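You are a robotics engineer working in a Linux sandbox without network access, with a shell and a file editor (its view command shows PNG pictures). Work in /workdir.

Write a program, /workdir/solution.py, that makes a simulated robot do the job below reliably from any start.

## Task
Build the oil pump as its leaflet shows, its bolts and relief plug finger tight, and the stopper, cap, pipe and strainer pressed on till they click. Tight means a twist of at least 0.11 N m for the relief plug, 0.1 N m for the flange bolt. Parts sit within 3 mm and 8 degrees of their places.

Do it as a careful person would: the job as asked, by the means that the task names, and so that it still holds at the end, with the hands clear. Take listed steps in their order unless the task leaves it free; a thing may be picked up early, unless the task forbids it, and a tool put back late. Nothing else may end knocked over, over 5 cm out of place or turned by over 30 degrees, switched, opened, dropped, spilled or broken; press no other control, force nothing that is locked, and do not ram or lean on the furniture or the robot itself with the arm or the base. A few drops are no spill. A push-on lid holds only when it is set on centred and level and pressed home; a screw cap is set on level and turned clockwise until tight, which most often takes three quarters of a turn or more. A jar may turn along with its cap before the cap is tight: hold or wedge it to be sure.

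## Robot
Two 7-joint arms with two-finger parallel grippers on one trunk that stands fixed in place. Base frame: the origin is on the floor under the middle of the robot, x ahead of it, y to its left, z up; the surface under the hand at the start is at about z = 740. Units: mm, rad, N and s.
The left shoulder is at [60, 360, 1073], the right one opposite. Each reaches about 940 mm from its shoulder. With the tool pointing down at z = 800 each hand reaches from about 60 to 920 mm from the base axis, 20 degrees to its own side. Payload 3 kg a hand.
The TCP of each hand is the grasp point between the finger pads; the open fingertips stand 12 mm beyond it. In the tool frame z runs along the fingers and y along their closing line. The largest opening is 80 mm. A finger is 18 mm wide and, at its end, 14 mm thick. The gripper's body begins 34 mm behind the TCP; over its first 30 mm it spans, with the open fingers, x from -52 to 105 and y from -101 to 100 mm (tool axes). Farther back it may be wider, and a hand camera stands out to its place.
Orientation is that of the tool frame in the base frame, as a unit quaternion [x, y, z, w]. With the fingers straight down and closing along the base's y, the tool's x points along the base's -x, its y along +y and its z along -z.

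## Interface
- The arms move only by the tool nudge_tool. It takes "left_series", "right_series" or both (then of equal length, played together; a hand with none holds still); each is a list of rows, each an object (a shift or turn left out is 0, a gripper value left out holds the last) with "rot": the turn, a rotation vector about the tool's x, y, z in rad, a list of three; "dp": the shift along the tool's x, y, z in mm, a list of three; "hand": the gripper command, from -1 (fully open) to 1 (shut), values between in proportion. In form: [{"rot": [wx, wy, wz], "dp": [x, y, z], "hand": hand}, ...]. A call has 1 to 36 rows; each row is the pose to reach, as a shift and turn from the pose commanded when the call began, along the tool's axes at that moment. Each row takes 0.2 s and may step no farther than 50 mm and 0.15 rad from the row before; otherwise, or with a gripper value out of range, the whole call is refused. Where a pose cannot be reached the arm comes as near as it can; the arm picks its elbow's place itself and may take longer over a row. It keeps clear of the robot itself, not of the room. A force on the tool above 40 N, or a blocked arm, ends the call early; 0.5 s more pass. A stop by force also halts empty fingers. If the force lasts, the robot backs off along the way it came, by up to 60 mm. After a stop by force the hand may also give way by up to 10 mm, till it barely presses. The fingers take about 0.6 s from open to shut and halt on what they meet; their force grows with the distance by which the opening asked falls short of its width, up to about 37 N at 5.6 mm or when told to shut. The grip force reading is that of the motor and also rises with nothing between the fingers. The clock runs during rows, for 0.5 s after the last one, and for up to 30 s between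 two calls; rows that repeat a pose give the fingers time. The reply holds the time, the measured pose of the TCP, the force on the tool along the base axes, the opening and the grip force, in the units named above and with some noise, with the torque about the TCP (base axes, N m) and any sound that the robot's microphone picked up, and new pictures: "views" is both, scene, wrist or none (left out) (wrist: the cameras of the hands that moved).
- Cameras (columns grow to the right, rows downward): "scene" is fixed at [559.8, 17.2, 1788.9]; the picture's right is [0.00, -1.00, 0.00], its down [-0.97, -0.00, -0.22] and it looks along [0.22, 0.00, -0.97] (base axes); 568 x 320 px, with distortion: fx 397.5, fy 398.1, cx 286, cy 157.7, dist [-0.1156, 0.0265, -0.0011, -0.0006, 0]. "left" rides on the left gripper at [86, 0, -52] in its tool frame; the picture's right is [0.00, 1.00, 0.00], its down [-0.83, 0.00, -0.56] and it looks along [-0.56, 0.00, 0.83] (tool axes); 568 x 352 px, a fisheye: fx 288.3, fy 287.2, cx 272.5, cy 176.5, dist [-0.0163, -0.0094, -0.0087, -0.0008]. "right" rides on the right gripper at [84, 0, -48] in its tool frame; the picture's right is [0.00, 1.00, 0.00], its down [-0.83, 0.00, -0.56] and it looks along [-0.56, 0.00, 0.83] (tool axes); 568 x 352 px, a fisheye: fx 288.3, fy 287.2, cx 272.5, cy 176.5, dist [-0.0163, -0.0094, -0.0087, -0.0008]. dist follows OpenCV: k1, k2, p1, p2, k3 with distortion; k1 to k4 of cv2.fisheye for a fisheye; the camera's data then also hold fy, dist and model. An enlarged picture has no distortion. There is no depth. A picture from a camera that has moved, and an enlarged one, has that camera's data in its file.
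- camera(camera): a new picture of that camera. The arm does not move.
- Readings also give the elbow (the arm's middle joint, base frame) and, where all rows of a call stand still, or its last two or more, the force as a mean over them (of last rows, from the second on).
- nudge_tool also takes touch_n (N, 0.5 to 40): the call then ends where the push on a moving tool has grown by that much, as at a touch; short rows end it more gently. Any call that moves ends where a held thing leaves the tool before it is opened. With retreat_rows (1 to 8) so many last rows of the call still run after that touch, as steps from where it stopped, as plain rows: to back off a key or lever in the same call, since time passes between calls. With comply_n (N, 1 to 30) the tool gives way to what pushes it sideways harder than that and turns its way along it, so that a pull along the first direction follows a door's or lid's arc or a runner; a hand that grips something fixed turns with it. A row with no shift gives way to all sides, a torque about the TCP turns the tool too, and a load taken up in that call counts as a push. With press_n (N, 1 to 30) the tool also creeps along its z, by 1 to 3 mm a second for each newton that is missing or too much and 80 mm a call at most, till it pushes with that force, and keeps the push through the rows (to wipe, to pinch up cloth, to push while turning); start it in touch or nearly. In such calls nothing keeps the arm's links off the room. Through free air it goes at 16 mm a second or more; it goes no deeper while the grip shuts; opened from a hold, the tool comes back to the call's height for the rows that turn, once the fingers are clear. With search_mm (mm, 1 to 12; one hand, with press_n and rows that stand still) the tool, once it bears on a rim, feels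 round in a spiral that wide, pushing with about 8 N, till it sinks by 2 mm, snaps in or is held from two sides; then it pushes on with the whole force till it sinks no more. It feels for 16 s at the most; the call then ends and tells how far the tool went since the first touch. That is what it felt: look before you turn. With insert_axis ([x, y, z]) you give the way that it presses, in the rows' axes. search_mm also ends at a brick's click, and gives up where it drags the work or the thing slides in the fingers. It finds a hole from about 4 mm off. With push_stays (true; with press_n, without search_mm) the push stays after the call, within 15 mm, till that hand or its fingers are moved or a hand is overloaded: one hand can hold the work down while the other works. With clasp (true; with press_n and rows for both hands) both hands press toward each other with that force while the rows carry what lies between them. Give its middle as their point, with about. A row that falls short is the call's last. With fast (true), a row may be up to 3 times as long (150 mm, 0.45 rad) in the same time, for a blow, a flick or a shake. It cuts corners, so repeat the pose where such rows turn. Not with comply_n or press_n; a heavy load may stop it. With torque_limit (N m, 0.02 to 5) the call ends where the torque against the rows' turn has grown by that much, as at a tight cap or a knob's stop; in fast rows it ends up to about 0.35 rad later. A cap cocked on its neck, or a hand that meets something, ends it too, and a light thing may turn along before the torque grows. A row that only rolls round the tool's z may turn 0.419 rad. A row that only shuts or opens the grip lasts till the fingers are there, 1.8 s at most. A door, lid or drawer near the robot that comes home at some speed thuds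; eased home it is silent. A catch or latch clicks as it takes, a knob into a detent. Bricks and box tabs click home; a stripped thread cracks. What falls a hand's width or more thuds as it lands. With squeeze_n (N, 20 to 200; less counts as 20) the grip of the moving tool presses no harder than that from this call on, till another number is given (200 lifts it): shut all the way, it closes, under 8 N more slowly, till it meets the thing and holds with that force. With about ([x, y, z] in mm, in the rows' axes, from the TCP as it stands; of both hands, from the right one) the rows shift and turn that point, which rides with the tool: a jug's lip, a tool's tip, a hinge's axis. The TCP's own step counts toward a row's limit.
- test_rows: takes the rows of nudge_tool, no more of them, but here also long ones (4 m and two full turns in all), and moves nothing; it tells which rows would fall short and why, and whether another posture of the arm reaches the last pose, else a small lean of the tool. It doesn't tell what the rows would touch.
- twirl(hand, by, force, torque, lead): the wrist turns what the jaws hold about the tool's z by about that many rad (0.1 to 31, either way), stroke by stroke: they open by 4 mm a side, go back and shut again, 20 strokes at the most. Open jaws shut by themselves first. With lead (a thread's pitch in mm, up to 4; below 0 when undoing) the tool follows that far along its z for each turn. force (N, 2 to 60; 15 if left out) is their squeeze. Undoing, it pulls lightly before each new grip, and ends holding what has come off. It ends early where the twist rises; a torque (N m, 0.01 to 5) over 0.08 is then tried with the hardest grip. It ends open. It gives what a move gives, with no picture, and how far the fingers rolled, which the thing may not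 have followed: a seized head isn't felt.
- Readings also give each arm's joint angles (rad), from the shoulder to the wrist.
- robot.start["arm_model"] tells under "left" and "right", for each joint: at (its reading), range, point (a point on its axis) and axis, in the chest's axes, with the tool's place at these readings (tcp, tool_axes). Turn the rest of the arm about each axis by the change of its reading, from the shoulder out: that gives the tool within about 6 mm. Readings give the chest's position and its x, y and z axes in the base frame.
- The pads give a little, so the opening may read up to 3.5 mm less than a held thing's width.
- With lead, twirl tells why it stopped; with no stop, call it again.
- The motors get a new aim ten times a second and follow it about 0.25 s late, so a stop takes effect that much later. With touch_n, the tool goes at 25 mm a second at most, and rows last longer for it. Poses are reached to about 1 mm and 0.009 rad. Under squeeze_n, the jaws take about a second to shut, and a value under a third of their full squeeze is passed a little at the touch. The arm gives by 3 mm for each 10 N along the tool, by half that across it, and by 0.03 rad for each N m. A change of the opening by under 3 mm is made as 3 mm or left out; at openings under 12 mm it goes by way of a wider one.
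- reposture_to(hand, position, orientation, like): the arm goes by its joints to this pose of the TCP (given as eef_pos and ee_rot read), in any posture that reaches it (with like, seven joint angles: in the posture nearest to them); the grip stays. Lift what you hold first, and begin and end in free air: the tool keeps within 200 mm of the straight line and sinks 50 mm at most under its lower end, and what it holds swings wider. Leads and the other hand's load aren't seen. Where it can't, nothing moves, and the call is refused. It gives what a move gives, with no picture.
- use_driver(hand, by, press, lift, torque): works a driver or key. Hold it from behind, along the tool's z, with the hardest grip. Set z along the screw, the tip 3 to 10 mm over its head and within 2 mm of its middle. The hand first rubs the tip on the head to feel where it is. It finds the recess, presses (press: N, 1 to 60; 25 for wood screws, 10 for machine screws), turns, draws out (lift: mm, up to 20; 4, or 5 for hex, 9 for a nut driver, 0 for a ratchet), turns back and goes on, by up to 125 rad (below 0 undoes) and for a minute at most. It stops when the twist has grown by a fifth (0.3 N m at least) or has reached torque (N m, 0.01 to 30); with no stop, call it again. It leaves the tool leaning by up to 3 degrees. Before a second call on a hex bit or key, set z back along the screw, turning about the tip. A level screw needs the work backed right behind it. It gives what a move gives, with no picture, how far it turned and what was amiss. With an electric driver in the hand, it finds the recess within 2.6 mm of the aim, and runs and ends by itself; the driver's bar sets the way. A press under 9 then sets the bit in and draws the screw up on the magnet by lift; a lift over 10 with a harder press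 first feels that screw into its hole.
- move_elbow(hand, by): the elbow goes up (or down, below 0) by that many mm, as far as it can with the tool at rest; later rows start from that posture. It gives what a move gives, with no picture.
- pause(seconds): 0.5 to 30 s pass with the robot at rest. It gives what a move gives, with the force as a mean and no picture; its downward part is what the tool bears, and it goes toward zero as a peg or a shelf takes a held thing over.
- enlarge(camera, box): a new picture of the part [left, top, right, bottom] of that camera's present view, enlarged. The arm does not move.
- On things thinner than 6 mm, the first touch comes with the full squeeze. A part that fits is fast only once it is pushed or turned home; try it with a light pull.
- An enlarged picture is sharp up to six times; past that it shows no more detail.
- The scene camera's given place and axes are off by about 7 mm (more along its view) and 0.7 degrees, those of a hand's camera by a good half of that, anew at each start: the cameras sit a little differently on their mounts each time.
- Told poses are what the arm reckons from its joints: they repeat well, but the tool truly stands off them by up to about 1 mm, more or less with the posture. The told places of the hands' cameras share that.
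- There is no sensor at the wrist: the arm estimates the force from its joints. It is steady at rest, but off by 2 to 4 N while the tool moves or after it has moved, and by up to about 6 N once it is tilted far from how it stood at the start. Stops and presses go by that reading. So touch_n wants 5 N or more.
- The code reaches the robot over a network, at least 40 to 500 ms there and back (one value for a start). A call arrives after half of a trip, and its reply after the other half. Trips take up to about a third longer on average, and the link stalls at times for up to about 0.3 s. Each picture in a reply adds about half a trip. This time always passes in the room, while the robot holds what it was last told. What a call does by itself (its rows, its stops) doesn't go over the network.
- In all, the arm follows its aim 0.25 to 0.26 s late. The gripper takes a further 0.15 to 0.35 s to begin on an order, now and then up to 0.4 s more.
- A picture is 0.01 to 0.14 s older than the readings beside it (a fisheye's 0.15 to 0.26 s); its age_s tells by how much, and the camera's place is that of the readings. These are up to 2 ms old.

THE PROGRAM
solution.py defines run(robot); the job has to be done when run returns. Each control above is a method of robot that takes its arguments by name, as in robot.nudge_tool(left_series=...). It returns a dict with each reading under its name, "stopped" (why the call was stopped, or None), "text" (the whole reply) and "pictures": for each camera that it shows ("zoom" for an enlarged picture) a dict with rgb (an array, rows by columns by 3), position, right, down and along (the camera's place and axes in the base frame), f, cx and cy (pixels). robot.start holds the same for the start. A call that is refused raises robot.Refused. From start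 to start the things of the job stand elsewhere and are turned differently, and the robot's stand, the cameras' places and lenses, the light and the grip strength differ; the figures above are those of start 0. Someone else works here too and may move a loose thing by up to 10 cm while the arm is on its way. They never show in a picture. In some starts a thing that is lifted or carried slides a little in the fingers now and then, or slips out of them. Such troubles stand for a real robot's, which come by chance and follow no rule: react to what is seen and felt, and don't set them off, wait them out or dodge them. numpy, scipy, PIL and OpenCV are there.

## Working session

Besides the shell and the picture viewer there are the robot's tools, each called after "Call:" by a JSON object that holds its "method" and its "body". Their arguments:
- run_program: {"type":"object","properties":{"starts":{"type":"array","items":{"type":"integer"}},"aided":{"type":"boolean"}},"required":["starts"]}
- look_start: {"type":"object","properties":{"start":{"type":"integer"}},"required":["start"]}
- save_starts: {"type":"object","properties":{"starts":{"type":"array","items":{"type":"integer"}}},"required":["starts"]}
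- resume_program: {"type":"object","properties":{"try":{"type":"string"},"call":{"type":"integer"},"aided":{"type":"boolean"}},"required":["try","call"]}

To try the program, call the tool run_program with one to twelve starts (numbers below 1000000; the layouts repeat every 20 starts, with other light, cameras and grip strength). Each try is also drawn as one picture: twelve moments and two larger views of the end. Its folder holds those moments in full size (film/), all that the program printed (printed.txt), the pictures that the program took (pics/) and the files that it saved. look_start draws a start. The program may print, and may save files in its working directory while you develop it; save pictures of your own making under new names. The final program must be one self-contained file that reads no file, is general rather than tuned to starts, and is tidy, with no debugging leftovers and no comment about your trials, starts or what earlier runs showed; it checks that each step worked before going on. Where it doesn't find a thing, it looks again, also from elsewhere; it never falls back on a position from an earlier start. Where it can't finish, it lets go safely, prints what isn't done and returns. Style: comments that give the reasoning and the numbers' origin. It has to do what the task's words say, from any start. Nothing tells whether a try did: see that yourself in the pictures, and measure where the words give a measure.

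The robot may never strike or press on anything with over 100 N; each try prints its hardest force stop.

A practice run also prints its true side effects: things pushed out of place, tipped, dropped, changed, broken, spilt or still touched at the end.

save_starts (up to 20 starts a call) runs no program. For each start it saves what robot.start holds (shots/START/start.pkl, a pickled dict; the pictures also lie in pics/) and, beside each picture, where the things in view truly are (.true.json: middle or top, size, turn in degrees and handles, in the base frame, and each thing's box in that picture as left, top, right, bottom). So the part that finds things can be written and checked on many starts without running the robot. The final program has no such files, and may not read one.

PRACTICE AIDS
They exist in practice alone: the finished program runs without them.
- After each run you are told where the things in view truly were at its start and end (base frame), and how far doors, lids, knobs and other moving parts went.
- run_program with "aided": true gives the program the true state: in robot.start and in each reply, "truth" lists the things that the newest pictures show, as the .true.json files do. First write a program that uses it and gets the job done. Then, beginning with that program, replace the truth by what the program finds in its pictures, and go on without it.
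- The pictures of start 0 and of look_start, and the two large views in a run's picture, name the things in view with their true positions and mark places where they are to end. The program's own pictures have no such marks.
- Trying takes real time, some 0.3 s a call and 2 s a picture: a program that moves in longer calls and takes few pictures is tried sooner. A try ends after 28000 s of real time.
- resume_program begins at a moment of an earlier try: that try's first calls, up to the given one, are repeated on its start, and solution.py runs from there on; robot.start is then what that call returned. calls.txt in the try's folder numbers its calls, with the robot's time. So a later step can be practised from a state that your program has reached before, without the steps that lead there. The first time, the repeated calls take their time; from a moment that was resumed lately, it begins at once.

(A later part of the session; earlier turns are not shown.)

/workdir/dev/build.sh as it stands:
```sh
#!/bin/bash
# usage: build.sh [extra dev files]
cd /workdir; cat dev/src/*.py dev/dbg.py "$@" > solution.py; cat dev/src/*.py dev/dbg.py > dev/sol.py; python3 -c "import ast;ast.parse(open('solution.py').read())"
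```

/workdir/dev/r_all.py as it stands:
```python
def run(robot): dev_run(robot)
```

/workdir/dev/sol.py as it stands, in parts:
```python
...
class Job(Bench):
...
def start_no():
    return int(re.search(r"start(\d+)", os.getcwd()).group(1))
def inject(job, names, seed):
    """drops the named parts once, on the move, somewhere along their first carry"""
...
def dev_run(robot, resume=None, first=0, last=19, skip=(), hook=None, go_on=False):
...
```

```bash
cd /workdir; cat dev/src/f_kit.py dev/src/g_bench.py
```

```text
# ------------------------------------------------------------------ the kit

@dataclass(eq=False)
class Part:
    """Levels are those of the part's top, in the pump's frame."""
    name: str
    shape: object
    floor: float            # the level of what it stands in or on in the kit
    height: float           # how much of it shows there
    width: float            # between the pads
    bite: float             # how far the fingertips go below its top
    seat: tuple             # where its top belongs
    rest: float             # the level to which it goes in without force
    sure: float             # the level under which it is guided and may be let go
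    joint: str = "loose"    # or "tight", "snap", "thread"
    pitch: float = 0.0
    home: Pose = None       # where it was first seen
    pose: Pose = None       # where it was last seen
    entered: bool = False

    @property
    def hidden(self):
        return self.shape in (PLUNGER, SPRING)

    @property
    def flat(self):
        return isinstance(self.shape, Plate)

    def middle(self, pose):
        return pose.of((0, 0, -self.shape.length / 2))

    def depth(self, pose):
        """How far below its top its edges can be counted on to show."""
        return self.height if pose.lean < 30 else np.inf

    def in_seat(self, pose):
        """Whether it is in its seat: right down if it goes in loosely, else far enough to be pressed or screwed."""
        highest = self.seat[2] + 1.8 if self.joint == "loose" else self.sure + 1
        return (apart(pose.at, self.seat) < 2 and self.seat[2] - 2 < pose.at[2] < highest
                and pose.lean < (2 if self.flat else 6))


def kit():
    """The parts in the leaflet's order.  The short gear goes before the long one, whose shaft would be in the way."""
    return [
        Part("short gear", SHORT_GEAR, TRAY, 42, 12, 17, (0, -GEAR_OFFSET, 20), 20, 26),
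        Part("long gear", LONG_GEAR, TRAY, 82, 12, 22, (0, GEAR_OFFSET, 60), 60, 66),
        *[Part(f"dowel {k}", DOWEL, TRAY, 15, 8, 8, (*hole, 11.5), 15, 20.5, "tight")
          for k, hole in enumerate(DOWEL_HOLES, 1)],
        Part("relief plunger", PLUNGER, TRAY, 16, 14, 8, (*TOWER, -10), 31, 38.5),
        Part("relief spring", SPRING, TRAY, 17, 12, 8, (*TOWER, 13), 31, 39.5),
        Part("relief plug", PLUG, TRAY, 14, 19, 9.5, (*TOWER, 34.8), 40.5, 41.5, "thread", 1.5),
        Part("gasket", GASKET, RAILS, 2, 38, 5, (0, 0, 2.2), 7, 8.5),
        Part("cover", COVER, MAT, 26, 60, 11, (0, 0, 28), 28, 31),
        *[Part(f"flange bolt {k}", BOLT, TRAY, 25, 13, 7.5, (*hole, 25), 32.7, 40, "thread", 1.25)
          for k, hole in enumerate(BOLT_HOLES, 1)],
        Part("stopper", STOPPER, TRAY, 12, 18, 9, (*OUTLET, 32), 33, 35.5, "snap"),
        Part("collar", COLLAR, MAT, 10, 22, 8, (0, GEAR_OFFSET, 38.5), 38.5, 55),
        Part("sprocket", SPROCKET, MAT, 11, 43, 9, (0, GEAR_OFFSET, 49.4), 49.4, 56),
        Part("cap", CAP, MAT, 14, 20, 11, (0, GEAR_OFFSET, 64.2), 65.2, 70, "snap"),
        Part("pipe", PIPE, TRAY, 61.8, 16, 20, (*INLET, 78.2), 79.1, 82, "snap"),
        Part("strainer", STRAINER, MAT, 23.8, 44.4, 11, (*INLET, 90.7), 91.6, 95, "snap"),
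    ]


# ------------------------------------------------------------------ room to move

@lru_cache(maxsize=None)
def hand_points(gap):
    """A lattice that fills the hand at this opening, in tool axes."""
    g = gap / 2
    boxes = [
        ((-9, g, -8), (9, g + 14, 12)),                 # finger
        ((-10.5, g + 4, -20), (10.5, g + 21, -8)),      # its crank
        ((-10.5, g + 10, -34), (10.5, g + 26, -20)),
        ((-18, 0, -70), (18, 101, -34)),                # body
        ((-52, 0, -80), (-18, 18, -44)),                # box on its back
        ((62, 0, -70), (115, 17, -34)),                 # camera
        ((-55, 0, -190), (55, 55, -100)),               # wrist
    ]
    spacings = (4, 5, 5, 7, 7, 7, 18)                   # no obstacle is thinner than a dowel
    half = np.vstack([list(product(*(np.linspace(a, b, int(np.ceil((b - a) / spacing)) + 1) for a, b in zip(*box))))
                      for box, spacing in zip(boxes, spacings)])
    return np.vstack([half, half * (1, -1, 1)])


def block(x, y, z):
    return np.array(list(product(x, y, [z])), float)


# The body, the relief tower, the web between them and the base plate.
PUMP = [BODY.skin, TOWER_SHAPE.skin + (*TOWER, TOWER_TOP), block((-7, 7), (-90, -55), -8),
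        block((-65, 65), (-121, 78), BASE)]


class Relief:
    """The height of everything on the table, in cells of a mm.  Things are given as clouds of points."""
    corner = vec(-330, -600)

    def __init__(self, floor, things):
        heights = np.full((600, 1200), floor, np.float32)
        slices = [(level, p[p[:, 2] > level - 0.3, :2]) for p in things for level in np.unique(np.round(2 * p[:, 2])) / 2]
        for level, points in sorted(slices, key=lambda s: s[0]):
            if level > floor:
                cells = np.int32(np.round(points - self.corner))[:, ::-1]
                cv2.fillConvexPoly(heights, cv2.convexHull(np.ascontiguousarray(cells)), float(level))
        self.widened = {0: heights}

    def under(self, points, margin=0):
        """The greatest height within margin of each point."""
        if margin not in self.widened:
            disc = cv2.getStructuringElement(cv2.MORPH_ELLIPSE, (2 * margin + 1,) * 2)
            self.widened[margin] = cv2.dilate(self.widened[0], disc)
        cells = np.clip(np.round(points[..., :2] - self.corner), 0, (599, 1199)).astype(int)
        return self.widened[margin][cells[..., 0], cells[..., 1]]

    def rise(self, points, margin):
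        """By how much the points have to go up to be clear; negative if they are."""
        return np.max(self.under(points, margin) - points[..., 2])


def strain(arm, relief, at, yaw, tilt, gap):
    """How awkward a pose of the hand is, and how much higher it has to stay to touch nothing.
    The weights put room beside the hand first, then a clear view, spare reach and an upright tool."""
    if not arm.reaches(at, yaw, tilt, 12):
        return np.inf, 0.0
    tool = Pose(at, attitude(yaw, tilt))
    hand = tool.of(hand_points(gap))
    shy = max(0.0, relief.rise(hand, 0) + 0.8)
    crowding = sum(np.clip(relief.rise(hand, margin) - shy, 0, 4) for margin in (1, 3, 6, 10))
    blind = relief.rise(tool.of(np.linspace((14, 0, 0), arm.mount.at, 25)), 3) > shy
    spare = min(arm.spare_reach(at, yaw, tilt), 35)
    return 2.5 * crowding + 12 * blind - 0.4 * spare + 0.5 * abs(tilt) + 0.04 * abs(yaw - arm.bearing(at)), shy


# ------------------------------------------------------------------ finding things

def centred(shape, middle, axes):
    return Pose(middle + axes[:, 2] * shape.length / 2, axes)


def resting(shape, middle, axes, floor):
    """The pose of a shape that rests on a level floor with its middle over a point."""
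    pose = centred(shape, middle, axes)
    return pose.shifted(UP * (floor - pose.of(shape.skin)[:, 2].min()))


def spins(shape):
    """Turns about its axis that show a shape to within 2.5 mm."""
    return np.arange(0, shape.period, min(shape.period / 4, np.degrees(2.5 / shape.radius))) if shape.period else [0]


def stances(shape, leans):
    """The axes that a shape may have at these leans; a gear lies on two teeth."""
    for lean in leans:
        if lean % 180:
            yield from (about_z(to) @ about_y(lean) @ about_z(0.75 * (shape.period or 0)) for to in range(0, 360, 12))
        else:
            yield from (about_y(lean) @ about_z(spin) for spin in spins(shape))


def likeness(views, part, pose, free, **options):
    """Fits the part to the views and rates the result by both its edges and its colour."""
    share, pose = fit(views, part.shape, pose, free, part.depth(pose), **options)
    colour = np.mean([tint(view, part.shape, pose, part.depth(pose)) for view in views])
    return share * min(1, colour / 0.4), pose


def landed(part, pose, eye, relief):
    """One picture gives no depth: slides a glimpsed part along the line of sight to where it would rest."""
    middle, skin = part.middle(pose), pose.of(part.shape.skin)
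    shifts = np.arange(110 - middle[2], MAT - middle[2], -2)[:, None] * (eye - middle) / (eye - middle)[2]
    ground = np.argmax(np.r_[relief.under(middle + shifts) > (middle + shifts)[:, 2], True])
    for shift in shifts[:ground][::-1]:
        if np.mean(relief.under(skin + shift) > skin[:, 2] + shift[2] + 1) < 0.1:
            return pose.shifted(shift)
    return pose


def stands_out(part, pose, relief):
    """Whether a fair share of the part is above all that is known to be there, unlike a hole or another part."""
    skin = pose.of(part.shape.skin)
    return np.percentile(skin[:, 2] - relief.under(skin), 75) > min(4, part.shape.length / 4)


class Bench:
    """What stands where, and how the hands get round it."""

    def __init__(self, robot):
        self.arms = Arm(robot, "left"), Arm(robot, "right")
        self.parts = kit()
        # The leaflet leans back behind the mat; a ramp at its steepest keeps the hands off it.
        self.fixtures = [block((x, 300), (-600, 600), 3 * (x - 150)) for x in range(140, 240, 8)]

    def relief(self, floor=MAT, without=None):
        parts = [p.pose.of(p.shape.skin) for p in self.parts if p.pose and p is not without]
        return Relief(floor, PUMP + self.fixtures + parts)

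    def travel(self, arm, at, yaw, tilt, gap=None, load=None, via=()):
        """Takes the hand to at, over whatever is in the way.  A load (points in tool axes) goes as low
        as it safely can, so that it wouldn't fall far, and stops 8 mm over what lies beneath at."""
        for other in self.arms:
            if other is not arm:
                other.park()
        empty = load is None
        body = np.vstack([hand_points(int(max(arm.gap, gap or 0)) + 2)] + ([] if empty else [load]))
        corners = np.array([arm.at[:2], *via, at[:2]])
        run = np.r_[0, np.cumsum(np.linalg.norm(np.diff(corners, axis=0), axis=1))]
        count = int(max(run[-1] / 24, np.hypot(yaw - arm.yaw, tilt - arm.tilt) / 8)) + 2
        way = np.linspace((0, 0, 0, arm.yaw, arm.tilt), (0, 0, 0, yaw, tilt), count)
        way[:, :2] = np.column_stack([np.interp(np.linspace(0, run[-1], count), run, c) for c in corners.T])
        for station in way[1:-1]:       # while it turns, the hand may have to draw back to stay within reach
            low = vec(*station[:2], min(arm.at[2], at[2]))
            station[:3] -= heading(arm.bearing(low)) * max(0, 12 - arm.spare_reach(low, *station[3:]))
        relief = self.relief(floor=MAT + 22)        # a part that has been moved unseen is no higher than this
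        need = np.array([relief.rise(Pose(p[:3], attitude(*p[3:])).of(body), 10) + (14 if empty else 8) for p in way])
        last = at[2] if empty else need[-1]
        need = maximum_filter1d(need, 3)
        need[0] = max(need[0], arm.at[2])
        if empty:
            need = np.maximum(need, np.linspace(arm.at[2], last, count))
        way[:, 2] = np.minimum(np.maximum.accumulate(need), np.maximum.accumulate(need[::-1])[::-1])
        goal = np.r_[at[:2], last, yaw, tilt]
        if gap is not None and abs(gap - arm.gap) > 6 and way[0, 2] > arm.at[2] + 3:
            arm.go(way[0, :3])          # up before the fingers move
        # The first and last stations are given twice, or the arm would cut those corners.
        stopped = arm.follow([way[0], *way, way[-1], goal], gap, step=40 if empty else 30)
        if not stopped and 3 < np.linalg.norm(arm.at - goal[:3]) < 20:
            stopped = arm.follow([goal])
        if stopped or np.linalg.norm(arm.at - goal[:3]) > 6:
            raise Trouble(f"the {arm.side} hand didn't get to {np.round(goal[:3])}: {stopped or 'out of reach'}")

    def overlook(self, arm, spot, yaw):
        """Pictures of a square of 300 mm round spot: the whole view, then nine enlarged tiles, each with its middle."""
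        middles = [vec(*spot[:2], -25) + about_z(yaw) @ (dx, dy, 0) for dx in (-95, 0, 95) for dy in (-100, 0, 100)]
        self.travel(arm, middles[4] - 55 * heading(yaw) + 175 * UP, yaw, 0, gap=80)
        return [(arm.look(), middles[4])] + [(arm.zoom(middle, 78), middle) for middle in middles]

    def sightings(self, part, tiles, poses, count, relief=None):
        """The best places for the part in the tiles that no other part has, as (likeness, pose, eye).  poses
        gives the poses to try at a tile's middle; with a relief, their level is only a first guess."""
        shape, found = part.shape, []
        for view, middle in tiles[:1] if part.flat else tiles[1:]:
            tried = poses(middle)
            places = scan(view, shape, tried, 150 if part.flat else 52, part.depth(tried[0]), 2 + count // 4)
            found += [(score, pose, view) for score, pose in places if not self.taken(part, pose)]
        rated = []
        for _, pose, view in sorted(found, key=lambda f: -f[0])[:count]:
            eye, free = view.camera.at, (0, 1, 3, 4, 5) if pose.lean > 10 else (0, 1, 5) if shape.period else (0, 1)
            if relief and part.flat:    # a plate is big enough for its size to tell its level and slant
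                rated.append((*likeness([view], part, pose, range(6), reaches=(8, 6, 4, 3, 2, 1.2)), eye))
            else:
                rated.append((*likeness([view], part, landed(part, pose, eye, relief) if relief else pose, free), eye))
        return rated

    def taken(self, part, pose):
        """Whether another part is known to stand at this place in the kit."""
        return any(apart(part.middle(pose), p.middle(p.pose)) < min(p.shape.radius, 45) + 3
                   for p in self.parts if p.pose and p is not part and not p.entered)

    def survey(self):
        """Calibrates both hands on the pump body and finds the parts on either side of it."""
        left, right = self.arms
        right.park()
        calibrate(left, find_body(left))
        left.park()
        calibrate(right, left.frame)
        right.park()
        sides = [self.overlook(arm, vec(-20, 275 * np.sign(arm.shoulder[1])), 0) for arm in self.arms[::-1]]
        found = []
        for part in {p.shape: p for p in self.parts}.values():
            def standing(middle):
                return [Pose(vec(*middle[:2], part.floor + part.height), about_z(spin)) for spin in spins(part.shape)]
            alike = sum(p.shape is part.shape for p in self.parts)
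            found += [(*seen, part.shape) for tiles in sides for seen in self.sightings(part, tiles, standing, alike + 5)]
        # The clearest sightings choose first: each gear looks fairly like the other one, too.
        for share, pose, _, shape in sorted(found, key=lambda f: -f[0]):
            part = next((p for p in self.parts if p.shape is shape and not p.pose), None)
            if part and share > 0.3 and not self.taken(part, pose):
                part.home = part.pose = pose
                DEBUG("found", part.name, share, pose.at, pose.yaw)
                if shape is GASKET:     # it lies on two rails
                    self.fixtures += [pose.of(block((-34, 34), (y - 3, y + 3), -2)) for y in (-38, 38)]
        holes = np.array([p.pose.at for p in self.parts if p.pose and p.floor == TRAY])
        if len(holes):      # the tray has a rim of 33 mm round its holes
            self.fixtures.append(block(*zip(holes.min(0)[:2] - 33, holes.max(0)[:2] + 33), TRAY))

    def close_views(self, target, half, count):
        """Enlarged pictures of a point from as many clear directions, at least 50 degrees apart, by one hand.
        For a point far out, the hand stands back and tilts."""
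        relief, options = self.relief(), []
        for arm, yaw, tilt, back in product(self.arms, range(-210, 211, 15), (0, 15, 30), (15, 65)):
            tool = Pose(target + UP * (20 + half + max(0, tilt - 15)) - back * heading(yaw), attitude(yaw, tilt))
            if arm.reaches(tool.at, yaw, tilt, 20):
                lift = max(0, relief.rise(tool.of(hand_points(80)), 10) + 14)
                sight = np.linspace(target, tool.of(arm.mount.at) + UP * lift, 40)[3:]
                cost = 0.3 * (lift + tilt + back) + 3 * max(0, relief.rise(sight, 3))
                cost += 0.05 * (abs(yaw - arm.bearing(target)) + apart(arm.at, target))
                options.append((cost, arm, tool.at + UP * lift, yaw, tilt))
        views = []
        for _ in range(count):
            if not options:
                raise Trouble(f"no hand gets a view of {np.round(target)}")
            _, arm, at, yaw, tilt = cheapest(options)
            self.travel(arm, at, yaw, tilt, gap=80)
            views.append(arm.zoom(target, half))
            options = [(o[0] + 10 * (abs(wrap(o[3] - yaw)) < 70), *o[1:]) for o in options
                       if o[1] is arm and abs(wrap(o[3] - yaw)) > 50]
        return views

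    def examine(self, part, rough, eye):
        """Takes a close look from two sides at what was glimpsed from eye.  Gives its likeness and its pose."""
        shape, middle = part.shape, part.middle(rough)
        sight = (eye - middle) / (eye - middle)[2]
        views = self.close_views(middle - 4 * sight, max(shape.radius, shape.length / 2) + 22, 2)
        ends = [rough]
        if not shape.two_way:       # which end is which is hard to tell from afar
            flips = [rough.axes * (1, -1, -1)] + [about_z(180) @ rough.axes] * bool(60 < rough.lean < 120)
            ends += [centred(shape, middle, axes) for axes in flips]
        turns = vec(0, 0.5) * shape.period if rough.lean > 10 and shape.period and not part.flat else [0]
        # It may stand in a hole, and so lie deeper than it seemed.
        guesses = [Pose(end.at + dz * sight, end.axes @ about_z(turn))
                   for end in ends for dz in range(-21, 13, 3) for turn in turns]
        share, pose = best(likeness(views, part, g, range(6), reaches=(3, 2, 1.2, 0.7, 0.4)) for g in guesses)
        # Edges tell the lean only roughly; on a flat it is known from the shape.
        lean = min([0, *shape.leans()], key=lambda angle: abs(angle - pose.lean))
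        if abs(lean - pose.lean) < (1 if part.flat else 14):
            axes = about_z(pose.leans_to) @ about_y(lean - pose.lean) @ about_z(-pose.leans_to) @ pose.axes
            level = likeness(views, part, centred(shape, part.middle(pose), axes), (0, 1, 2, 5))
            if level[0] > 0.85 * share:
                return level
        return share, pose

    def glimpses(self, part, tiles):
        """Places in the tiles where the part may have come to rest, upright, lying or leaning, the likeliest first."""
        shape, relief, seen = part.shape, self.relief(), []
        for leans in [[0]] + [shape.leans(), [30, 60]] * bool(shape.leans()):
            def poses(middle):
                # A plate may even hang on the long shaft; the rest can't lie higher than on the cover's boss.
                top = 60 if part.flat else min(28, relief.under(middle, 45))
                return [resting(shape, middle, axes, floor) for axes in stances(shape, leans)
                        for floor in np.arange(MAT + 6, top + 8, 14 if shape.radius > 15 else 28)]
            seen += self.sightings(part, tiles, poses, 12, relief)
        return sorted((s for s in seen if s[0] > 0.2 and not self.taken(part, s[1])), key=lambda s: -s[0])

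    def find(self, part, near):
        """Looks for a part that isn't where it was: round near first, then all over the bench, from two sides.
        Gives its pose, or None."""
        grid = sorted((vec(-20, y, 0) for y in (-330, -110, 110, 330)), key=lambda spot: apart(spot, near))
        towards_pump = np.degrees(np.arctan2(-near[1], max(-near[0], 0)))
        looks = [(near, towards_pump), (near, 0.0)] + [(spot, yaw) for spot in grid for yaw in (0, -80 * np.sign(spot[1]))]
        relief, tried = self.relief(), []
        for spot, yaw in looks:
            arm = min(self.arms, key=lambda a: apart(a.shoulder, spot))
            spot = spot - heading(arm.bearing(spot)) * max(0, apart(arm.shoulder, spot) - 770)
            enough = len(tried) + 4
            for glimpse, rough, eye in self.glimpses(part, self.overlook(arm, spot, yaw)):
                if len(tried) == enough:
                    break
                if any(np.linalg.norm(rough.at - t.at) < 6 and rough.axes[:, 2] @ t.axes[:, 2] > 0.95 for t in tried):
                    continue
                tried.append(rough)
                with suppress(Trouble):     # a false glimpse may lie out of reach
                    share, pose = self.examine(part, rough, eye)
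                    DEBUG("  examined", glimpse, rough.at, rough.lean, share, pose.at, pose.lean, pose.leans_to, stands_out(part, pose, relief), TRUTH(self.arms[0], part, pose))
                    if share > 0.45 and stands_out(part, pose, relief):
                        # Where both ends are alike, the one nearer the robot is the handier top.
                        flip = part.shape.two_way and pose.lean > 80 and pose.axes[0, 2] > 0
                        return centred(part.shape, part.middle(pose), pose.axes * (1, -1, -1)) if flip else pose
        return None

    def follow_pump(self):
        """The pump stands loose.  If it has been shifted, the frame goes with it and the rest stays behind."""
        lids = [Part("body", BODY, MAT, 40, 0, 0, (0, 0, 0), 0, 0)] + [p for p in self.parts if p.flat and p.entered]
        lid, seat = lids[-1], vec(*lids[-1].seat)
        view, = self.close_views(seat, 130, 1)
        guesses = [Pose(seat, about_z(yaw)) for yaw in range(-30, 31, 3)]
        share, seen = fit([view], lid.shape, scan(view, lid.shape, guesses, 100)[0][1], (0, 1, 5))
        DEBUG("  pump", share, seen.at, seen.yaw)
        if share < 0.45 or max(apart(seen.at, seat), abs(seen.yaw)) < 2:
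            return
        share, seen = self.examine(lid, seen, view.camera.at)
        if share > 0.45 and abs(seen.at[2] - seat[2]) < 2:
            moved = Pose(vec(*seen.at[:2], 0), about_z(seen.yaw))
            DEBUG("  PUMP MOVED", share, moved.at, moved.yaw)
            for arm in self.arms:
                arm.rebase(arm.frame.carry(moved))
            self.fixtures = [moved.local(points) for points in self.fixtures]
            for part in self.parts:
                if not part.entered:
                    part.home, part.pose = (pose and pose.seen_from(moved) for pose in (part.home, part.pose))
```

```bash
cd /workdir; sed -n 1,260p dev/src/h_job.py
```

```text
# ------------------------------------------------------------------ planning a grip

@dataclass
class Pinch:
    point: np.ndarray       # the point of the part that comes midway between the pads
    depth: float            # how far the fingertips reach under it
    width: float
    yaws: np.ndarray
    seats: bool = False     # whether the part can be set in from there
    cost: float = 0.0


@dataclass
class Grip:
    arm: Arm
    pinch: Pinch
    at: np.ndarray
    yaw: float
    tilt: float

    def held(self, pose):
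        return pose.seen_from(Pose(self.at, attitude(self.yaw, self.tilt)))


def every(step):
    return np.arange(-360, 361, step)


def pinches(part):
    """The ways to pinch the part as it is."""
    pose, shape = part.pose, part.shape
    if shape is GASKET:
        # Its lobes leave no room beside the shafts: take it across its waist, from cusp (13.3) to edge (51.4),
        # set back by 0.6 so that the slanting inner finger passes midway between the shafts.
        waist = [Pinch(pose.of((x, -0.6 * side, 0)), part.bite, part.width, pose.yaw + 90 * side + every(360), True)
                 for x in (-32.35, 32.35) for side in (-1, 1) if pose.lean < 1.5]
        # Flat on the mat or askew, it is taken between a lobe and an end, to be put back on its rails.
        slant = np.radians(pose.lean)
        return waist + [Pinch(pose.of((0, y, 0)), 5 + 12 * np.sin(slant), 21.4 * np.cos(slant), pose.yaw + every(180))
                        for y in (-48.8, 48.8)]
    if shape is COVER:      # by the ends of its boss, or across it
        return [Pinch(pose.at, part.bite, part.width, pose.yaw + every(180), pose.lean < 10),
                Pinch(pose.at, part.bite, 24, pose.yaw + 90 + every(180))]
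    if pose.lean < 10:
        return [Pinch(pose.at, part.bite, part.width, pose.yaw + every(60 if part.pitch else 10), True)]
    # A slanting finger spans 15 mm along the part: it has to miss flanges and teeth, and be near a long part's middle.
    down = {PLUG: -3, BOLT: -3, SHORT_GEAR: 4, LONG_GEAR: 30, PIPE: 25, STRAINER: 3}.get(shape, 0)
    yaws = pose.leans_to + every(180 if pose.lean < 170 else 20)
    ways = [Pinch(pose.of((0, 0, -down)), 7, part.width, yaws, True),
            Pinch(pose.of((0, 0, 1 - shape.length)), 7, 2 * shape.profile[-2, 0], yaws, cost=10)]
    # In a tight corner any grab round its middle will do; the pads turn it into line.
    for turn in range(0, 180, 30):
        closing = heading(pose.leans_to + turn + 90)
        across = (pose.of(shape.skin) - part.middle(pose)) @ closing
        if np.ptp(across) < 70:
            point = part.middle(pose) + closing * (across.max() + across.min()) / 2
            ways.append(Pinch(point, 7, np.ptp(across), pose.leans_to + turn + every(180), cost=40 if turn else 20))
    return ways


def grips(arm, part, relief):
    """The best grips of one hand for each pinch and tilt, as (cost, grip)."""
    tilts = (0, 4, 8, 12, 15, 18, 22) if part.pose.lean < 10 or part.flat else (-50, -45, -35, -25, -12, 0, 12)
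    for pinch, tilt, aside in product(pinches(part), tilts, (0, -6, 6)):
        options = []
        for yaw in pinch.yaws:
            at = pinch.point + aside * heading(yaw) + UP * (finger_drop(tilt) - pinch.depth)
            cost, shy = strain(arm, relief, at, yaw, tilt, int(pinch.width) + 8)
            if np.isfinite(cost) and pinch.depth - shy > (2.5 if pinch.seats else min(2.5, part.shape.length / 2)):
                shy = min(shy, pinch.depth - 2.5)       # for the thin gasket the fingertips go right down to the mat
                grip = Grip(arm, replace(pinch, depth=pinch.depth - shy), at + UP * shy, yaw, tilt)
                options.append((cost + pinch.cost + 4 * shy + 5 * abs(aside), grip))
        yield from sorted(options, key=lambda option: option[0])[:3 if aside == 0 else 1]


def seatings(part, grip, relief, phase):
    """The ways to hold the part upright at its seat from this grip, as (cost, (top, yaw, tilt)).
    phase is the yaw that the part needs there."""
    held, period = grip.held(part.pose), part.shape.period
    tilt = np.degrees(np.arctan2(-held.axes[0, 2], -held.axes[2, 2]))
    # The plug is given its first turn from this grip, which would sweep a slanting hand into the pump.
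    if not grip.pinch.seats or not -25 < tilt < (25 if part.shape is PLUG else 46):
        return
    yaws = every(10)
    if period and not part.pitch:
        yaws = every(period) + phase - Pose(held.at, attitude(0, tilt) @ held.axes).yaw
    top = vec(*part.seat[:2], part.rest)
    for yaw in yaws:
        cost, shy = strain(grip.arm, relief, top - attitude(yaw, tilt) @ held.at, yaw, tilt, int(grip.pinch.width) + 6)
        if np.isfinite(cost) and part.rest + shy <= part.sure:
            yield cost + 2 * shy + 0.03 * abs(yaw - grip.yaw), (top + UP * shy, yaw, tilt)


def layings(part, grip, relief):
    """The ways to lay the part down from this grip, as (cost, (top, yaw, tilt), the pose in which it comes to rest).
    A plate goes back to its place in the kit.  The rest goes to the free mat round the pump, as it is or tipped
    upwards, and best with its top towards the robot, where the hand has room to slant down to it."""
    arm, shape, held = grip.arm, part.shape, grip.held(part.pose)
    if part.flat and part.home:
        places, floor, tilts = [part.home.at], part.floor, [grip.tilt]
        yaws = grip.yaw + wrap(part.home.yaw - part.pose.yaw, shape.period) + every(360)
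    else:
        places, floor = [vec(-125, y, 0) for y in (-130, -60, 10, 110)] + [vec(-10, -200, 0), vec(-20, 117, 0)], MAT
        tilts, yaws = [grip.tilt] + [20, 27] * bool(grip.tilt < -20), grip.yaw + every(30)
    for spot, yaw, tilt in product(places, yaws, tilts):
        if not arm.reaches(spot, yaw, tilt, 0):
            continue
        laid = resting(shape, spot, attitude(yaw, tilt) @ held.axes, floor + 0.5)
        cost, shy = strain(arm, relief, laid.at - attitude(yaw, tilt) @ held.at, yaw, tilt, int(grip.pinch.width) + 8)
        if np.isfinite(cost) and shy < 8 and relief.rise(laid.of(shape.skin), 10) < 0:
            lean = min([0, *shape.leans()], key=lambda angle: abs(angle - laid.lean))
            towards = 30 * round(laid.leans_to / 30) * bool(lean)
            cost += 4 * shy + 0.03 * abs(yaw - grip.yaw) + abs(lean - laid.lean) + 0.2 * bool(lean) * (180 - abs(towards))
            outcome = part.home if part.flat else resting(shape, spot, about_z(towards) @ about_y(lean), floor)
            yield cost, (laid.at + UP * shy, yaw, tilt), outcome


# ------------------------------------------------------------------ the job

class Job(Bench):
    def __init__(self, robot):
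        super().__init__(robot)
        self.holding = None     # the part in a hand, with its grip and its pose in the tool's axes

    def options(self, part, relief):
        """The grips on the part as (cost, grip), and the ways to set it in from them as (cost, grip, goal)."""
        picks = [pick for arm in self.arms for pick in grips(arm, part, relief)]
        # The gears mesh when they are turned from the leaflet's phase by opposite angles.
        phase = -self.parts[0].pose.yaw if part.shape is LONG_GEAR else 0.0
        return picks, [(cost + more, grip, goal) for cost, grip in picks for more, goal in seatings(part, grip, relief, phase)]

    def plan(self, part):
        """The best grip, its goal (top, yaw, tilt) and whether that is the seat; if not, it is a handier place."""
        relief = self.relief(without=part)
        picks, direct = self.options(part, relief)
        if direct:
            return *cheapest(direct)[1:], True
        # What counts is whether it can be set in from the new place, or else at least be tipped up from there.
        by_tilt = {(grip.arm, grip.tilt): (cost, grip) for cost, grip in sorted(picks, key=lambda pick: -pick[0])}
        ways = [(cost + more, grip, *way) for cost, grip in by_tilt.values() for more, *way in layings(part, grip, relief)]
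        choice, outlook = (np.inf,), {}
        for cost, grip, goal, outcome in sorted(ways, key=lambda way: way[0]):
            key = tuple(np.round(outcome.of(UP), 1))
            if cost < choice[0] and key not in outlook and len(outlook) < 60:
                picks, direct = self.options(replace(part, pose=outcome), relief)
                outlook[key] = 0 if direct else 150 if any(g.tilt < -40 for _, g in picks) else 300
            choice = cheapest([choice, (cost + outlook.get(key, np.inf), grip, goal)])
        if np.isinf(choice[0]):
            raise Trouble(f"the {part.name} lies where no hand can take it")
        return *choice[1:], False

    def take(self, part, grip):
        """Measures the part from afar and from just above it, then picks it up."""
        arm, pinch, shape, planned = grip.arm, grip.pinch, part.shape, part.pose
        depth, free = part.depth(planned), (0, 1, 5) if shape.period or planned.lean > 10 else (0, 1)

        def glance(pose):
            lying = planned.lean > 30
            view = arm.zoom(part.middle(pose) if lying else pose.at - 5 * UP, max(shape.radius, lying * shape.length / 2) + 18)
            share, pose = best(fit([view], shape, pose.shifted(d * heading(grip.yaw)), free, depth) for d in (-3, 0, 3))
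            DEBUG("  glance", share, pose.at - planned.at)
            if share < 0.3:
                raise Trouble(f"the {part.name} has been moved", planned.at)
            return view, pose

        def aim(pose):
            turn = Rotation.from_matrix(pose.axes @ planned.axes.T).as_rotvec(degrees=True)[2]
            return vec(*pose.at[:2], planned.at[2]) + about_z(turn) @ (grip.at - planned.at), grip.yaw + turn

        self.travel(arm, grip.at + 80 * UP, grip.yaw, grip.tilt, gap=min(80, pinch.width + 32))
        far, seen = glance(planned)
        at, yaw = aim(seen)
        arm.go(at + UP * (pinch.depth + 6 + (planned.lean > 10) * shape.radius), yaw, grip.tilt, gap=pinch.width + 9, step=25)
        near, _ = glance(seen)
        share, both = fit([far, near], shape, seen, (2, *free), depth)
        seen = both if abs(both.at[2] - seen.at[2]) < 1.6 else seen
        at, yaw = aim(seen)
        DEBUG("  both", share, both.at - planned.at, yaw - grip.yaw, TRUTH(arm, part, seen))
        self.lower(arm, at, yaw, grip.tilt)
        if arm.at[2] > at[2] + pinch.depth - 1:
            arm.go(at + 50 * UP, step=15)
            raise Trouble(f"the fingers met something at the {part.name}", planned.at)
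        arm.trim(vec(*at[:2], max(at[2], arm.at[2] - 1)), yaw, grip.tilt, 0.8)
        arm.grip(0, squeeze_n=20 if shape in (GASKET, SPRING) else 200)       # those two would buckle
        held = seen.seen_from(arm.tool)
        held.at[1] -= arm.tool.local(seen.of(planned.local(pinch.point)))[1]    # the pads centre it
        if not pinch.seats:
            pinch.width = min(pinch.width, arm.gap + 2)     # it may have turned between the pads
        grip.at, grip.yaw, part.pose, self.holding = arm.at, yaw, None, (part, grip, held)
        DEBUG("  grip", arm.at - at, arm.gap, arm.force)
        arm.move(arm.at + 20 * UP, step=10)
        self.check_grip()

    def lower(self, arm, at, yaw, tilt):
        """Goes down to at, or until something is touched.  The force reading jumps by several N in free
        air too, so a stop well short is tried again more firmly."""
        for touch in (8, 14):
            stopped = arm.move(at, yaw, tilt, step=4, touch_n=touch)
            DEBUG("  lower", touch, bool(stopped), arm.at - at, arm.force, arm.gap)
            if not stopped or arm.at[2] < at[2] + 1.5 or arm.gap < 2:
                return

    def check_grip(self):
        part, grip, held = self.holding
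        if grip.arm.gap < max(grip.pinch.width - 5, 2):       # the pads give by up to 3.5 mm
            self.holding = None
            raise Trouble(f"the {part.name} slipped out of the fingers", grip.arm.tool.of(held.at))

    def carry(self, top, yaw, tilt):
        """Brings the held part over a place.  It goes round the front of the pump rather than across it."""
        part, grip, held = self.holding
        arm, start = grip.arm, grip.arm.at
        across = start[1] * top[1] < 0 and abs(start[1]) > 100 and abs(top[1]) > 30
        via = [(-95, 80 * np.sign(start[1])), (-95, top[1])] if across else []
        at = top - attitude(yaw, tilt) @ held.at
        try:
            self.travel(arm, at, yaw, tilt, load=held.of(part.shape.skin), via=via)
        finally:
            self.check_grip()
        arm.trim(vec(*at[:2], arm.at[2]), yaw, tilt)
        self.check_grip()

    def let_go(self):
        part, grip, held = self.holding
        arm = grip.arm
        pose, self.holding = arm.tool.carry(held), None
        arm.grip(grip.pinch.width + 7)
        arm.move(arm.at + UP * (pose.of(part.shape.skin)[:, 2].max() - arm.at[2] + finger_drop(arm.tilt) + 14), step=12)
        return pose

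    def put_down(self, top, yaw, tilt):
        """Sets the held part down anywhere but in its seat.  Gives where."""
        _, grip, held = self.holding
        self.carry(top, yaw, tilt)
        self.lower(grip.arm, top - attitude(yaw, tilt) @ held.at, yaw, tilt)
        return self.let_go().at

    def put_back(self):
        _, grip, held = self.holding
        return self.put_down(Pose(grip.at, attitude(grip.yaw, grip.tilt)).of(held.at), grip.yaw, grip.tilt)

    def allow_for_slide(self):
        """A part may have slid down between the pads on the way: a picture tells by how much."""
        part, grip, held = self.holding
        shape, pose = part.shape, grip.arm.tool.carry(held)
        view = grip.arm.zoom(pose.at - UP * min(shape.length, 50) / 2, max(shape.radius, min(shape.length, 50) / 2) + 14)
        share, seen = best(fit([view], shape, pose.shifted(-dz * UP), (2,)) for dz in (0, 2, 4, 6))
        DEBUG("  in hand", share, seen.at[2] - pose.at[2], grip.arm.gap, TRUTH(grip.arm, part, pose))
        if share > 0.35 and seen.at[2] < pose.at[2] - 1.2:
            held.at = grip.arm.tool.local(seen.at)

    def set_in(self, top, yaw, tilt):
        """Lowers the held part into or onto its seat, far enough to be let go."""
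        part, grip, held = self.holding
        arm = grip.arm

        def level():
            return arm.tool.of(held.at)[2]

        for _ in range(2):
```

```bash
cd /workdir; sed -n 260,500p dev/src/h_job.py
```

```text
        for _ in range(2):
            self.carry(top, yaw, tilt)
            at = top - attitude(yaw, tilt) @ held.at - UP * (top[2] == part.rest)
            self.allow_for_slide()
            self.lower(arm, at, yaw, tilt)
            self.check_grip()
            if level() > part.sure and part.shape is not GASKET:
                # It stands on the rim: feel round for the hole.
                arm.send([{}] * 4, press_n=10, search_mm=3, insert_axis=(-UP @ arm.tool.axes).tolist())
                DEBUG("  searched", level(), (arm.at - at)[:2], arm.force, TAIL(arm))
                self.check_grip()
            if part.joint == "tight" and level() < part.sure:
                arm.push(22, down_to=at[2])
            DEBUG("  set in", level(), (arm.at - at)[:2], arm.force, arm.gap)
            if level() < part.sure + 0.5:
                return
            arm.move(arm.at + 12 * UP, step=6)
            self.check_grip()
        raise Trouble(f"the {part.name} won't go in")

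    def bring(self, part):
        """Takes a loose part and enters it in its seat."""
        for arm in self.arms:
            arm.clicked = False
        grip, (top, yaw, tilt), seating = self.plan(part)
        DEBUG(part.name, "plan", 0, grip.arm.side, grip.yaw, grip.tilt, grip.at - grip.pinch.point, grip.pinch.depth, grip.pinch.width, seating, top, yaw, tilt)
        self.take(part, grip)
        arm, held = grip.arm, self.holding[2]
        if not seating:
            raise Trouble(f"the {part.name} had to be laid down for a better grip", self.put_down(top, yaw, tilt))
        self.set_in(top, yaw, tilt)
        if part.shape is PLUG:      # it only stands in the mouth until its thread has caught
            place = arm.tool.of(held.at)
            arm.follow([np.r_[place - attitude(y, tilt) @ held.at, y, tilt] for y in yaw - np.arange(8, 49, 8)],
                       torque_limit=0.5)
        self.let_go()
        if not self.inspect(part, arm):
            raise Trouble(f"the {part.name} isn't in its seat", vec(*part.seat))

    def inspect(self, part, arm=None):
        """Looks whether the part is in its seat, through that arm's camera as it stands, else from a better place."""
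        seat = vec(*part.seat)
        part.pose = None
        if part.hidden:
            part.pose = Pose(seat) if self.shows_in_tower(part) else None
        else:
            half = max(30, part.shape.radius + 12)
            part.pose = ((arm and self.gauge(part, arm.zoom(seat, half)))
                         or self.gauge(part, *self.close_views(seat + UP * (part.rest - seat[2]), half, 1)))
        part.entered = part.pose is not None
        return part.entered

    def gauge(self, part, view):
        """The pose of the part on its seat's axis, if the view shows it there and entered."""
        shape, depth = part.shape, min(part.height, part.seat[2])
        spin = (5,) if shape.period else ()
        tip = (3, 4) if shape is GASKET else ()
        guesses = [Pose(vec(*part.seat[:2], z), about_z(yaw)) for z in np.arange(part.seat[2], part.sure + 2, 2)
                   for yaw in (np.arange(0, shape.period, 15) if shape.period and shape.radius < 30 else [0])]
        share, pose = best(fit([view], shape, guess, (2, *spin, *tip), depth) for guess in guesses)
        closer, _ = fit([view], shape, pose, (0, 1, *spin), depth, reaches=(0.7, 0.4))
        DEBUG("  gauge", part.name, share, closer, pose.at[2], wrap(pose.yaw, shape.period or 360), pose.lean, TRUTH(self.arms[0], part, pose))
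        return pose if max(share, closer) > 0.35 and part.in_seat(pose) else None

    def shows_in_tower(self, part):
        """Looks straight down the tower's bore for the part's colour."""
        relief, seat = self.relief(), vec(*part.seat)
        options = [(strain(arm, relief, at, yaw, -15, 80)[0], arm, at, yaw)
                   for arm in self.arms for yaw in range(-180, 181, 20)
                   for at in [vec(*TOWER, 160) - attitude(yaw, -15) @ arm.mount.at]]
        _, arm, at, yaw = min(options, key=lambda option: option[0] + 0.1 * apart(option[1].at, seat))
        self.travel(arm, at, yaw, -15, gap=80)
        view = arm.zoom(seat, 16)
        share = colour_share(view.sample(view.pixels(seat + ring(5, 0)[None, :, :3])), part.shape.colour).mean()
        DEBUG("  in tower", part.name, share, view.sample(view.pixels(seat + ring(5, 0)[None, :, :3])).mean((0, 1)))
        return share > 0.25

    def press_home(self, part):
        """Presses on the part's top with the shut fingertips: in the grip it would slide from about 20 N on."""
        relief, seat = self.relief(without=part), vec(*part.seat)

        def pressing(yaw, tilt, top):       # a tilted fingertip touches with its edge
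            return top - attitude(yaw, tilt) @ (8.5 * (tilt > 0), 0, 12)

        options = [(cost + tilt + 50 * shy + 0.03 * abs(yaw - arm.yaw) + 0.03 * apart(arm.at, seat), arm, yaw, tilt)
                   for arm, yaw, tilt in product(self.arms, range(-180, 181, 10), range(0, 22, 3))
                   for cost, shy in [strain(arm, relief, pressing(yaw, tilt, seat + UP), yaw, tilt, 0)]]
        _, arm, yaw, tilt = cheapest(options)
        DEBUG("  press", arm.side, yaw, tilt, part.pose.at[2])
        for force in (32, 45):
            touch = pressing(yaw, tilt, part.pose.at)
            self.travel(arm, touch + 14 * UP, yaw, tilt, gap=0)
            arm.grip(0)
            arm.trim(touch + 1.5 * UP, yaw, tilt)
            arm.push(force, down_to=pressing(yaw, tilt, seat)[2] - 4)
            DEBUG("  pressed", arm.at - pressing(yaw, tilt, seat), arm.force, arm.clicked)
            arm.go(touch + 30 * UP, step=10)
            if not self.inspect(part, arm):
                raise Trouble(f"the {part.name} isn't in its seat", seat)
            if arm.clicked if part.joint == "snap" else part.pose.at[2] < seat[2] + 0.8:
                return
        if part.pose.at[2] > seat[2] + (0.5 if part.joint == "snap" else 2):
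            raise Trouble(f"the {part.name} doesn't go home")

    def tighten(self, part):
        """Runs a plug or bolt down in strokes of the wrist, with a look at its head before each.  It is tight
        when it is down on its seat and its corners prise the fingers apart instead of following them:
        that takes the grip (27 N or more) times the length of a flat (7.5 mm or more), so 0.2 N m."""
        seat = vec(*part.seat)
        arm, lean = self.wrist_for(part)
        bearing, bite = arm.bearing(seat), 7 - lean / 8
        to_grip = -UP * bite / 2 - attitude(bearing, lean)[:, 2] * (12 - bite / 2)
        latest = bearing + (90 if arm.outward > 0 else 180)     # any farther back, the elbow would swing
        self.travel(arm, part.pose.at + to_grip + 16 * UP, bearing, lean, gap=part.width + 5)
        DEBUG("  tighten", arm.side, lean)
        left_at, stopped, prised = part.pose.yaw, None, False
        for _ in range(22):
            head = self.read_head(arm, part, latest)
            lagged = abs(wrap(head.yaw - left_at, 60)) > 7
            final = (stopped or lagged) and head.at[2] < seat[2] + part.pitch
            first = bearing + 45 if final else latest
            arm.roll(first - (first - head.yaw) % 60)           # the pads have to meet two flats
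            at = head.at + to_grip
            arm.shift(at - arm.at, 2)
            if apart(arm.at, at) > 0.6:
                arm.shift(0.7 * (at - arm.at))
            arm.grip(0, squeeze_n=200)
            DEBUG("  shut", final, arm.at - at, arm.gap, arm.yaw, arm.force)
            if final:
                stopped, prised = None, self.snug(arm)
            else:       # 210 degrees is no multiple of 60, so a head that stays behind shows it
                stopped = arm.roll(arm.yaw - 210, sink=part.pitch * 210 / 360, torque_limit=0.3)
            left_at = arm.yaw
            DEBUG("  stroke", arm.yaw, arm.gap, arm.force, arm.reply[arm.side + "_torque"], arm.reply[arm.side + "_joint angles"][6], bool(stopped), TAIL(arm))
            arm.grip(part.width + 5)        # any wider, a finger's crank would graze the long shaft
            arm.shift(at + 16 * UP - arm.at, 2)
            if prised:
                break
        arm.roll(bearing)
        DEBUG("  end", self.read_head(arm, part, bearing + 30).yaw)
        if not prised:
            raise Trouble(f"the {part.name} doesn't come down tight")

    def wrist_for(self, part):
        """The arm to turn a head with, and its lean: one bolt is out of reach for an upright tool,
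        and a hand that leans the wrong way would sweep into the long shaft."""
        relief, seat, options = self.relief(without=part), vec(*part.seat), []
        for arm, lean in product(self.arms, range(16)):
            bearing = arm.bearing(seat)
            axes = attitude(bearing, lean)
            if arm.reaches(seat - 6 * axes[:, 2], bearing, lean, 6):
                rise = max(relief.rise(Pose(seat - 6 * axes[:, 2], axes @ about_z(roll)).of(hand_points(13)), 0)
                           for roll in range(0, 360, 15))
                options.append((lean + 3 * max(0, rise + 1) + 0.01 * apart(arm.shoulder, seat), arm, lean))
        if not options:
            raise Trouble(f"no hand reaches the {part.name}")
        return cheapest(options)[1:]

    def read_head(self, arm, part, latest):
        """Measures a head from just above it; a shaft may hide it from one side."""
        for back in (30, 90, 150):
            arm.roll(latest - back)
            head = self.gauge(part, arm.zoom(vec(*part.seat), 30))
            if head:
                part.pose = head
                return head
        raise Trouble(f"the {part.name} isn't in its seat", vec(*part.seat))

    def snug(self, arm):
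        """Turns on in steps so small that the pads never slip over the corners, which could drag the head back.
        Gives whether the fingers were prised apart: on a bolt 0.9 mm mean a lag of 13 degrees."""
        shut = arm.gap
        for _ in range(6):
            arm.roll(arm.yaw - 12)
            DEBUG("    snug", arm.yaw, arm.gap, arm.reply[arm.side + "_torque"], TAIL(arm))
            if arm.gap > shut + 0.9:
                return True
        return False

    def retrieve(self, part, near):
        """Finds out where the part is after something has gone wrong."""
        if self.holding:
            near = self.put_back()
        elif near is None:
            near = part.pose.at if part.pose else vec(*part.seat)
        part.pose, part.entered = None, False
        self.follow_pump()
        if not (apart(near, part.seat) < 30 and self.inspect(part)):
            part.pose = self.find(part, near)
            part.entered = part.pose is not None and part.in_seat(part.pose)

    def mount(self, part):
        """Puts one part in for good, fetching it anew whenever something goes wrong."""
        trouble = None if part.pose else Trouble(f"the {part.name} isn't in the kit")
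        for _ in range(10):
            try:
                if trouble:
                    self.retrieve(part, trouble.near)
                    if not part.pose:
                        break
                if not part.entered:
                    self.bring(part)
                if part.joint == "thread":
                    self.tighten(part)
                elif part.joint == "tight" or part.joint == "snap" and not any(arm.clicked for arm in self.arms):
                    self.press_home(part)
                return
            except Trouble as caught:
                trouble = caught
                print(f"Trying again: {trouble}.")
                DEBUG("LOST", str(trouble), trouble.near)
        raise trouble if part.pose else Trouble(f"the {part.name} is nowhere to be seen")

    def clear_hands(self):
        """Puts back what is still held, or else sets it down where it is, and takes both hands away."""
        with suppress(Trouble):
            if self.holding:
                self.put_back()
        if self.holding:
            arm = self.holding[1].arm
            arm.move(vec(*arm.at[:2], MAT), step=10, touch_n=10)
            self.let_go()
        for arm in self.arms:
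            try:
                arm.park()
            except Trouble as trouble:
                print(f"While clearing the hands: {trouble}.")


def run(robot):
    job, done = Job(robot), 0
    try:
        job.survey()
        for part in job.parts:
            job.mount(part)
            done += 1
        print("The pump is built.")
    except (Trouble, robot.Refused) as trouble:
        print(f"Stopped: {trouble}.  Not done: {', '.join(part.name for part in job.parts[done:])}.")
    job.clear_hands()
```

```bash
cd /workdir; dev/build.sh dev/r_all.py; time timeout 550 python3 dev/mock.py 2>&1 | tail -30
```

```text
   -> 126 223 []
flange bolt 1 plan 0 left 0.0 0 [0.  0.  4.5] 7.5 13 True [-30.   48.   32.7] -20 -0.0
  tighten left 0
   -> 154 260 [(141, 'hand', 1.5, array([-30.,  48.,  38.]), 60), (141, 'hand', 9.5, array([-30.,  48.,  30.]), 60), (144, 'hand', 10.2, array([-30.,  48.,  29.]), -150), (144, 'hand', 10.2, array([-30.,  48.,  29.]), -150), (145, 'hand', 1.9, array([-30.,  48.,  38.]), -150)]
flange bolt 2 plan 0 left 0.0 18 [0.  0.  6.7] 7.5 13 True [ 30.  -48.   32.7] -20 18.0
  tighten right 10
   -> 184 306 []
flange bolt 3 plan 0 left 0.0 4 [0.  0.  5.1] 7.5 13 True [30.  48.  32.7] 0 4.0
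  tighten left 0
   -> 212 344 []
flange bolt 4 plan 0 left 0.0 0 [0.  0.  4.5] 7.5 13 True [-30.  -48.   32.7] 10 -0.0
  tighten left 0
   -> 239 383 []
stopper plan 0 left 0.0 15 [0.  0.  4.9] 9.0 18 True [38.  0. 33.] -10 15.0
  press left -10 12 32.0
   -> 256 408 []
collar plan 0 right 10.0 18 [0.  0.  6.2] 8.0 22 True [ 0.  18.  38.5] 30 18.0
   -> 268 430 []
sprocket plan 0 right 30.0 15 [0.  0.  4.9] 9.0 43 True [ 0.  18.  49.4] 30.0 15.0
   -> 278 449 []
cap plan 0 right 10.0 18 [0.  0.  3.2] 11.0 20 True [ 0.  18.  65.2] 30 18.0
  press left -20 0 64.2
   -> 296 480 []
pipe plan 0 left 0.0 0 [ 0.  0. -8.] 20.0 16 True [-38.    0.   79.1] -20 -0.0
  press left -20 0 78.2
   -> 311 505 []
strainer plan 0 right 10.0 4 [0.  0.  1.6] 11.0 44.4 True [-38.    0.   91.6] 30 4.0
  press left -20 0 90.7
   -> 330 536 []
[]
real	0m36.872s
user	0m36.553s
sys	0m0.476s
```

```bash
cd /workdir; cat > dev/r_22.py <<'EOF'
def run(robot):
    n = start_no()
    if n < 64:
        return dev_run(robot, go_on=True)
    names = {64: ["short gear", "dowel 1", "relief plunger", "relief plug"],
             65: ["long gear", "dowel 2", "relief spring", "gasket"],
             66: ["relief plug", "gasket", "cover", "flange bolt 3"],
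             67: ["flange bolt 4", "stopper", "sprocket", "pipe"],
             68: ["flange bolt 1", "collar", "cap", "strainer"],
             69: ["cover", "flange bolt 2", "stopper", "collar", "pipe", "strainer"]}[n]
    def hook(job):
        Job.tighten = lambda self, part: None
        inject(job, names, n)
    dev_run(robot, skip=[k for k in (9, 10, 11, 12) if k != 9 + n % 4], hook=hook, go_on=True)
EOF
dev/build.sh dev/r_22.py; python3 -c "print([9+n%4 for n in range(64,70)])"
```

```text
[9, 10, 11, 12, 9, 10]
```

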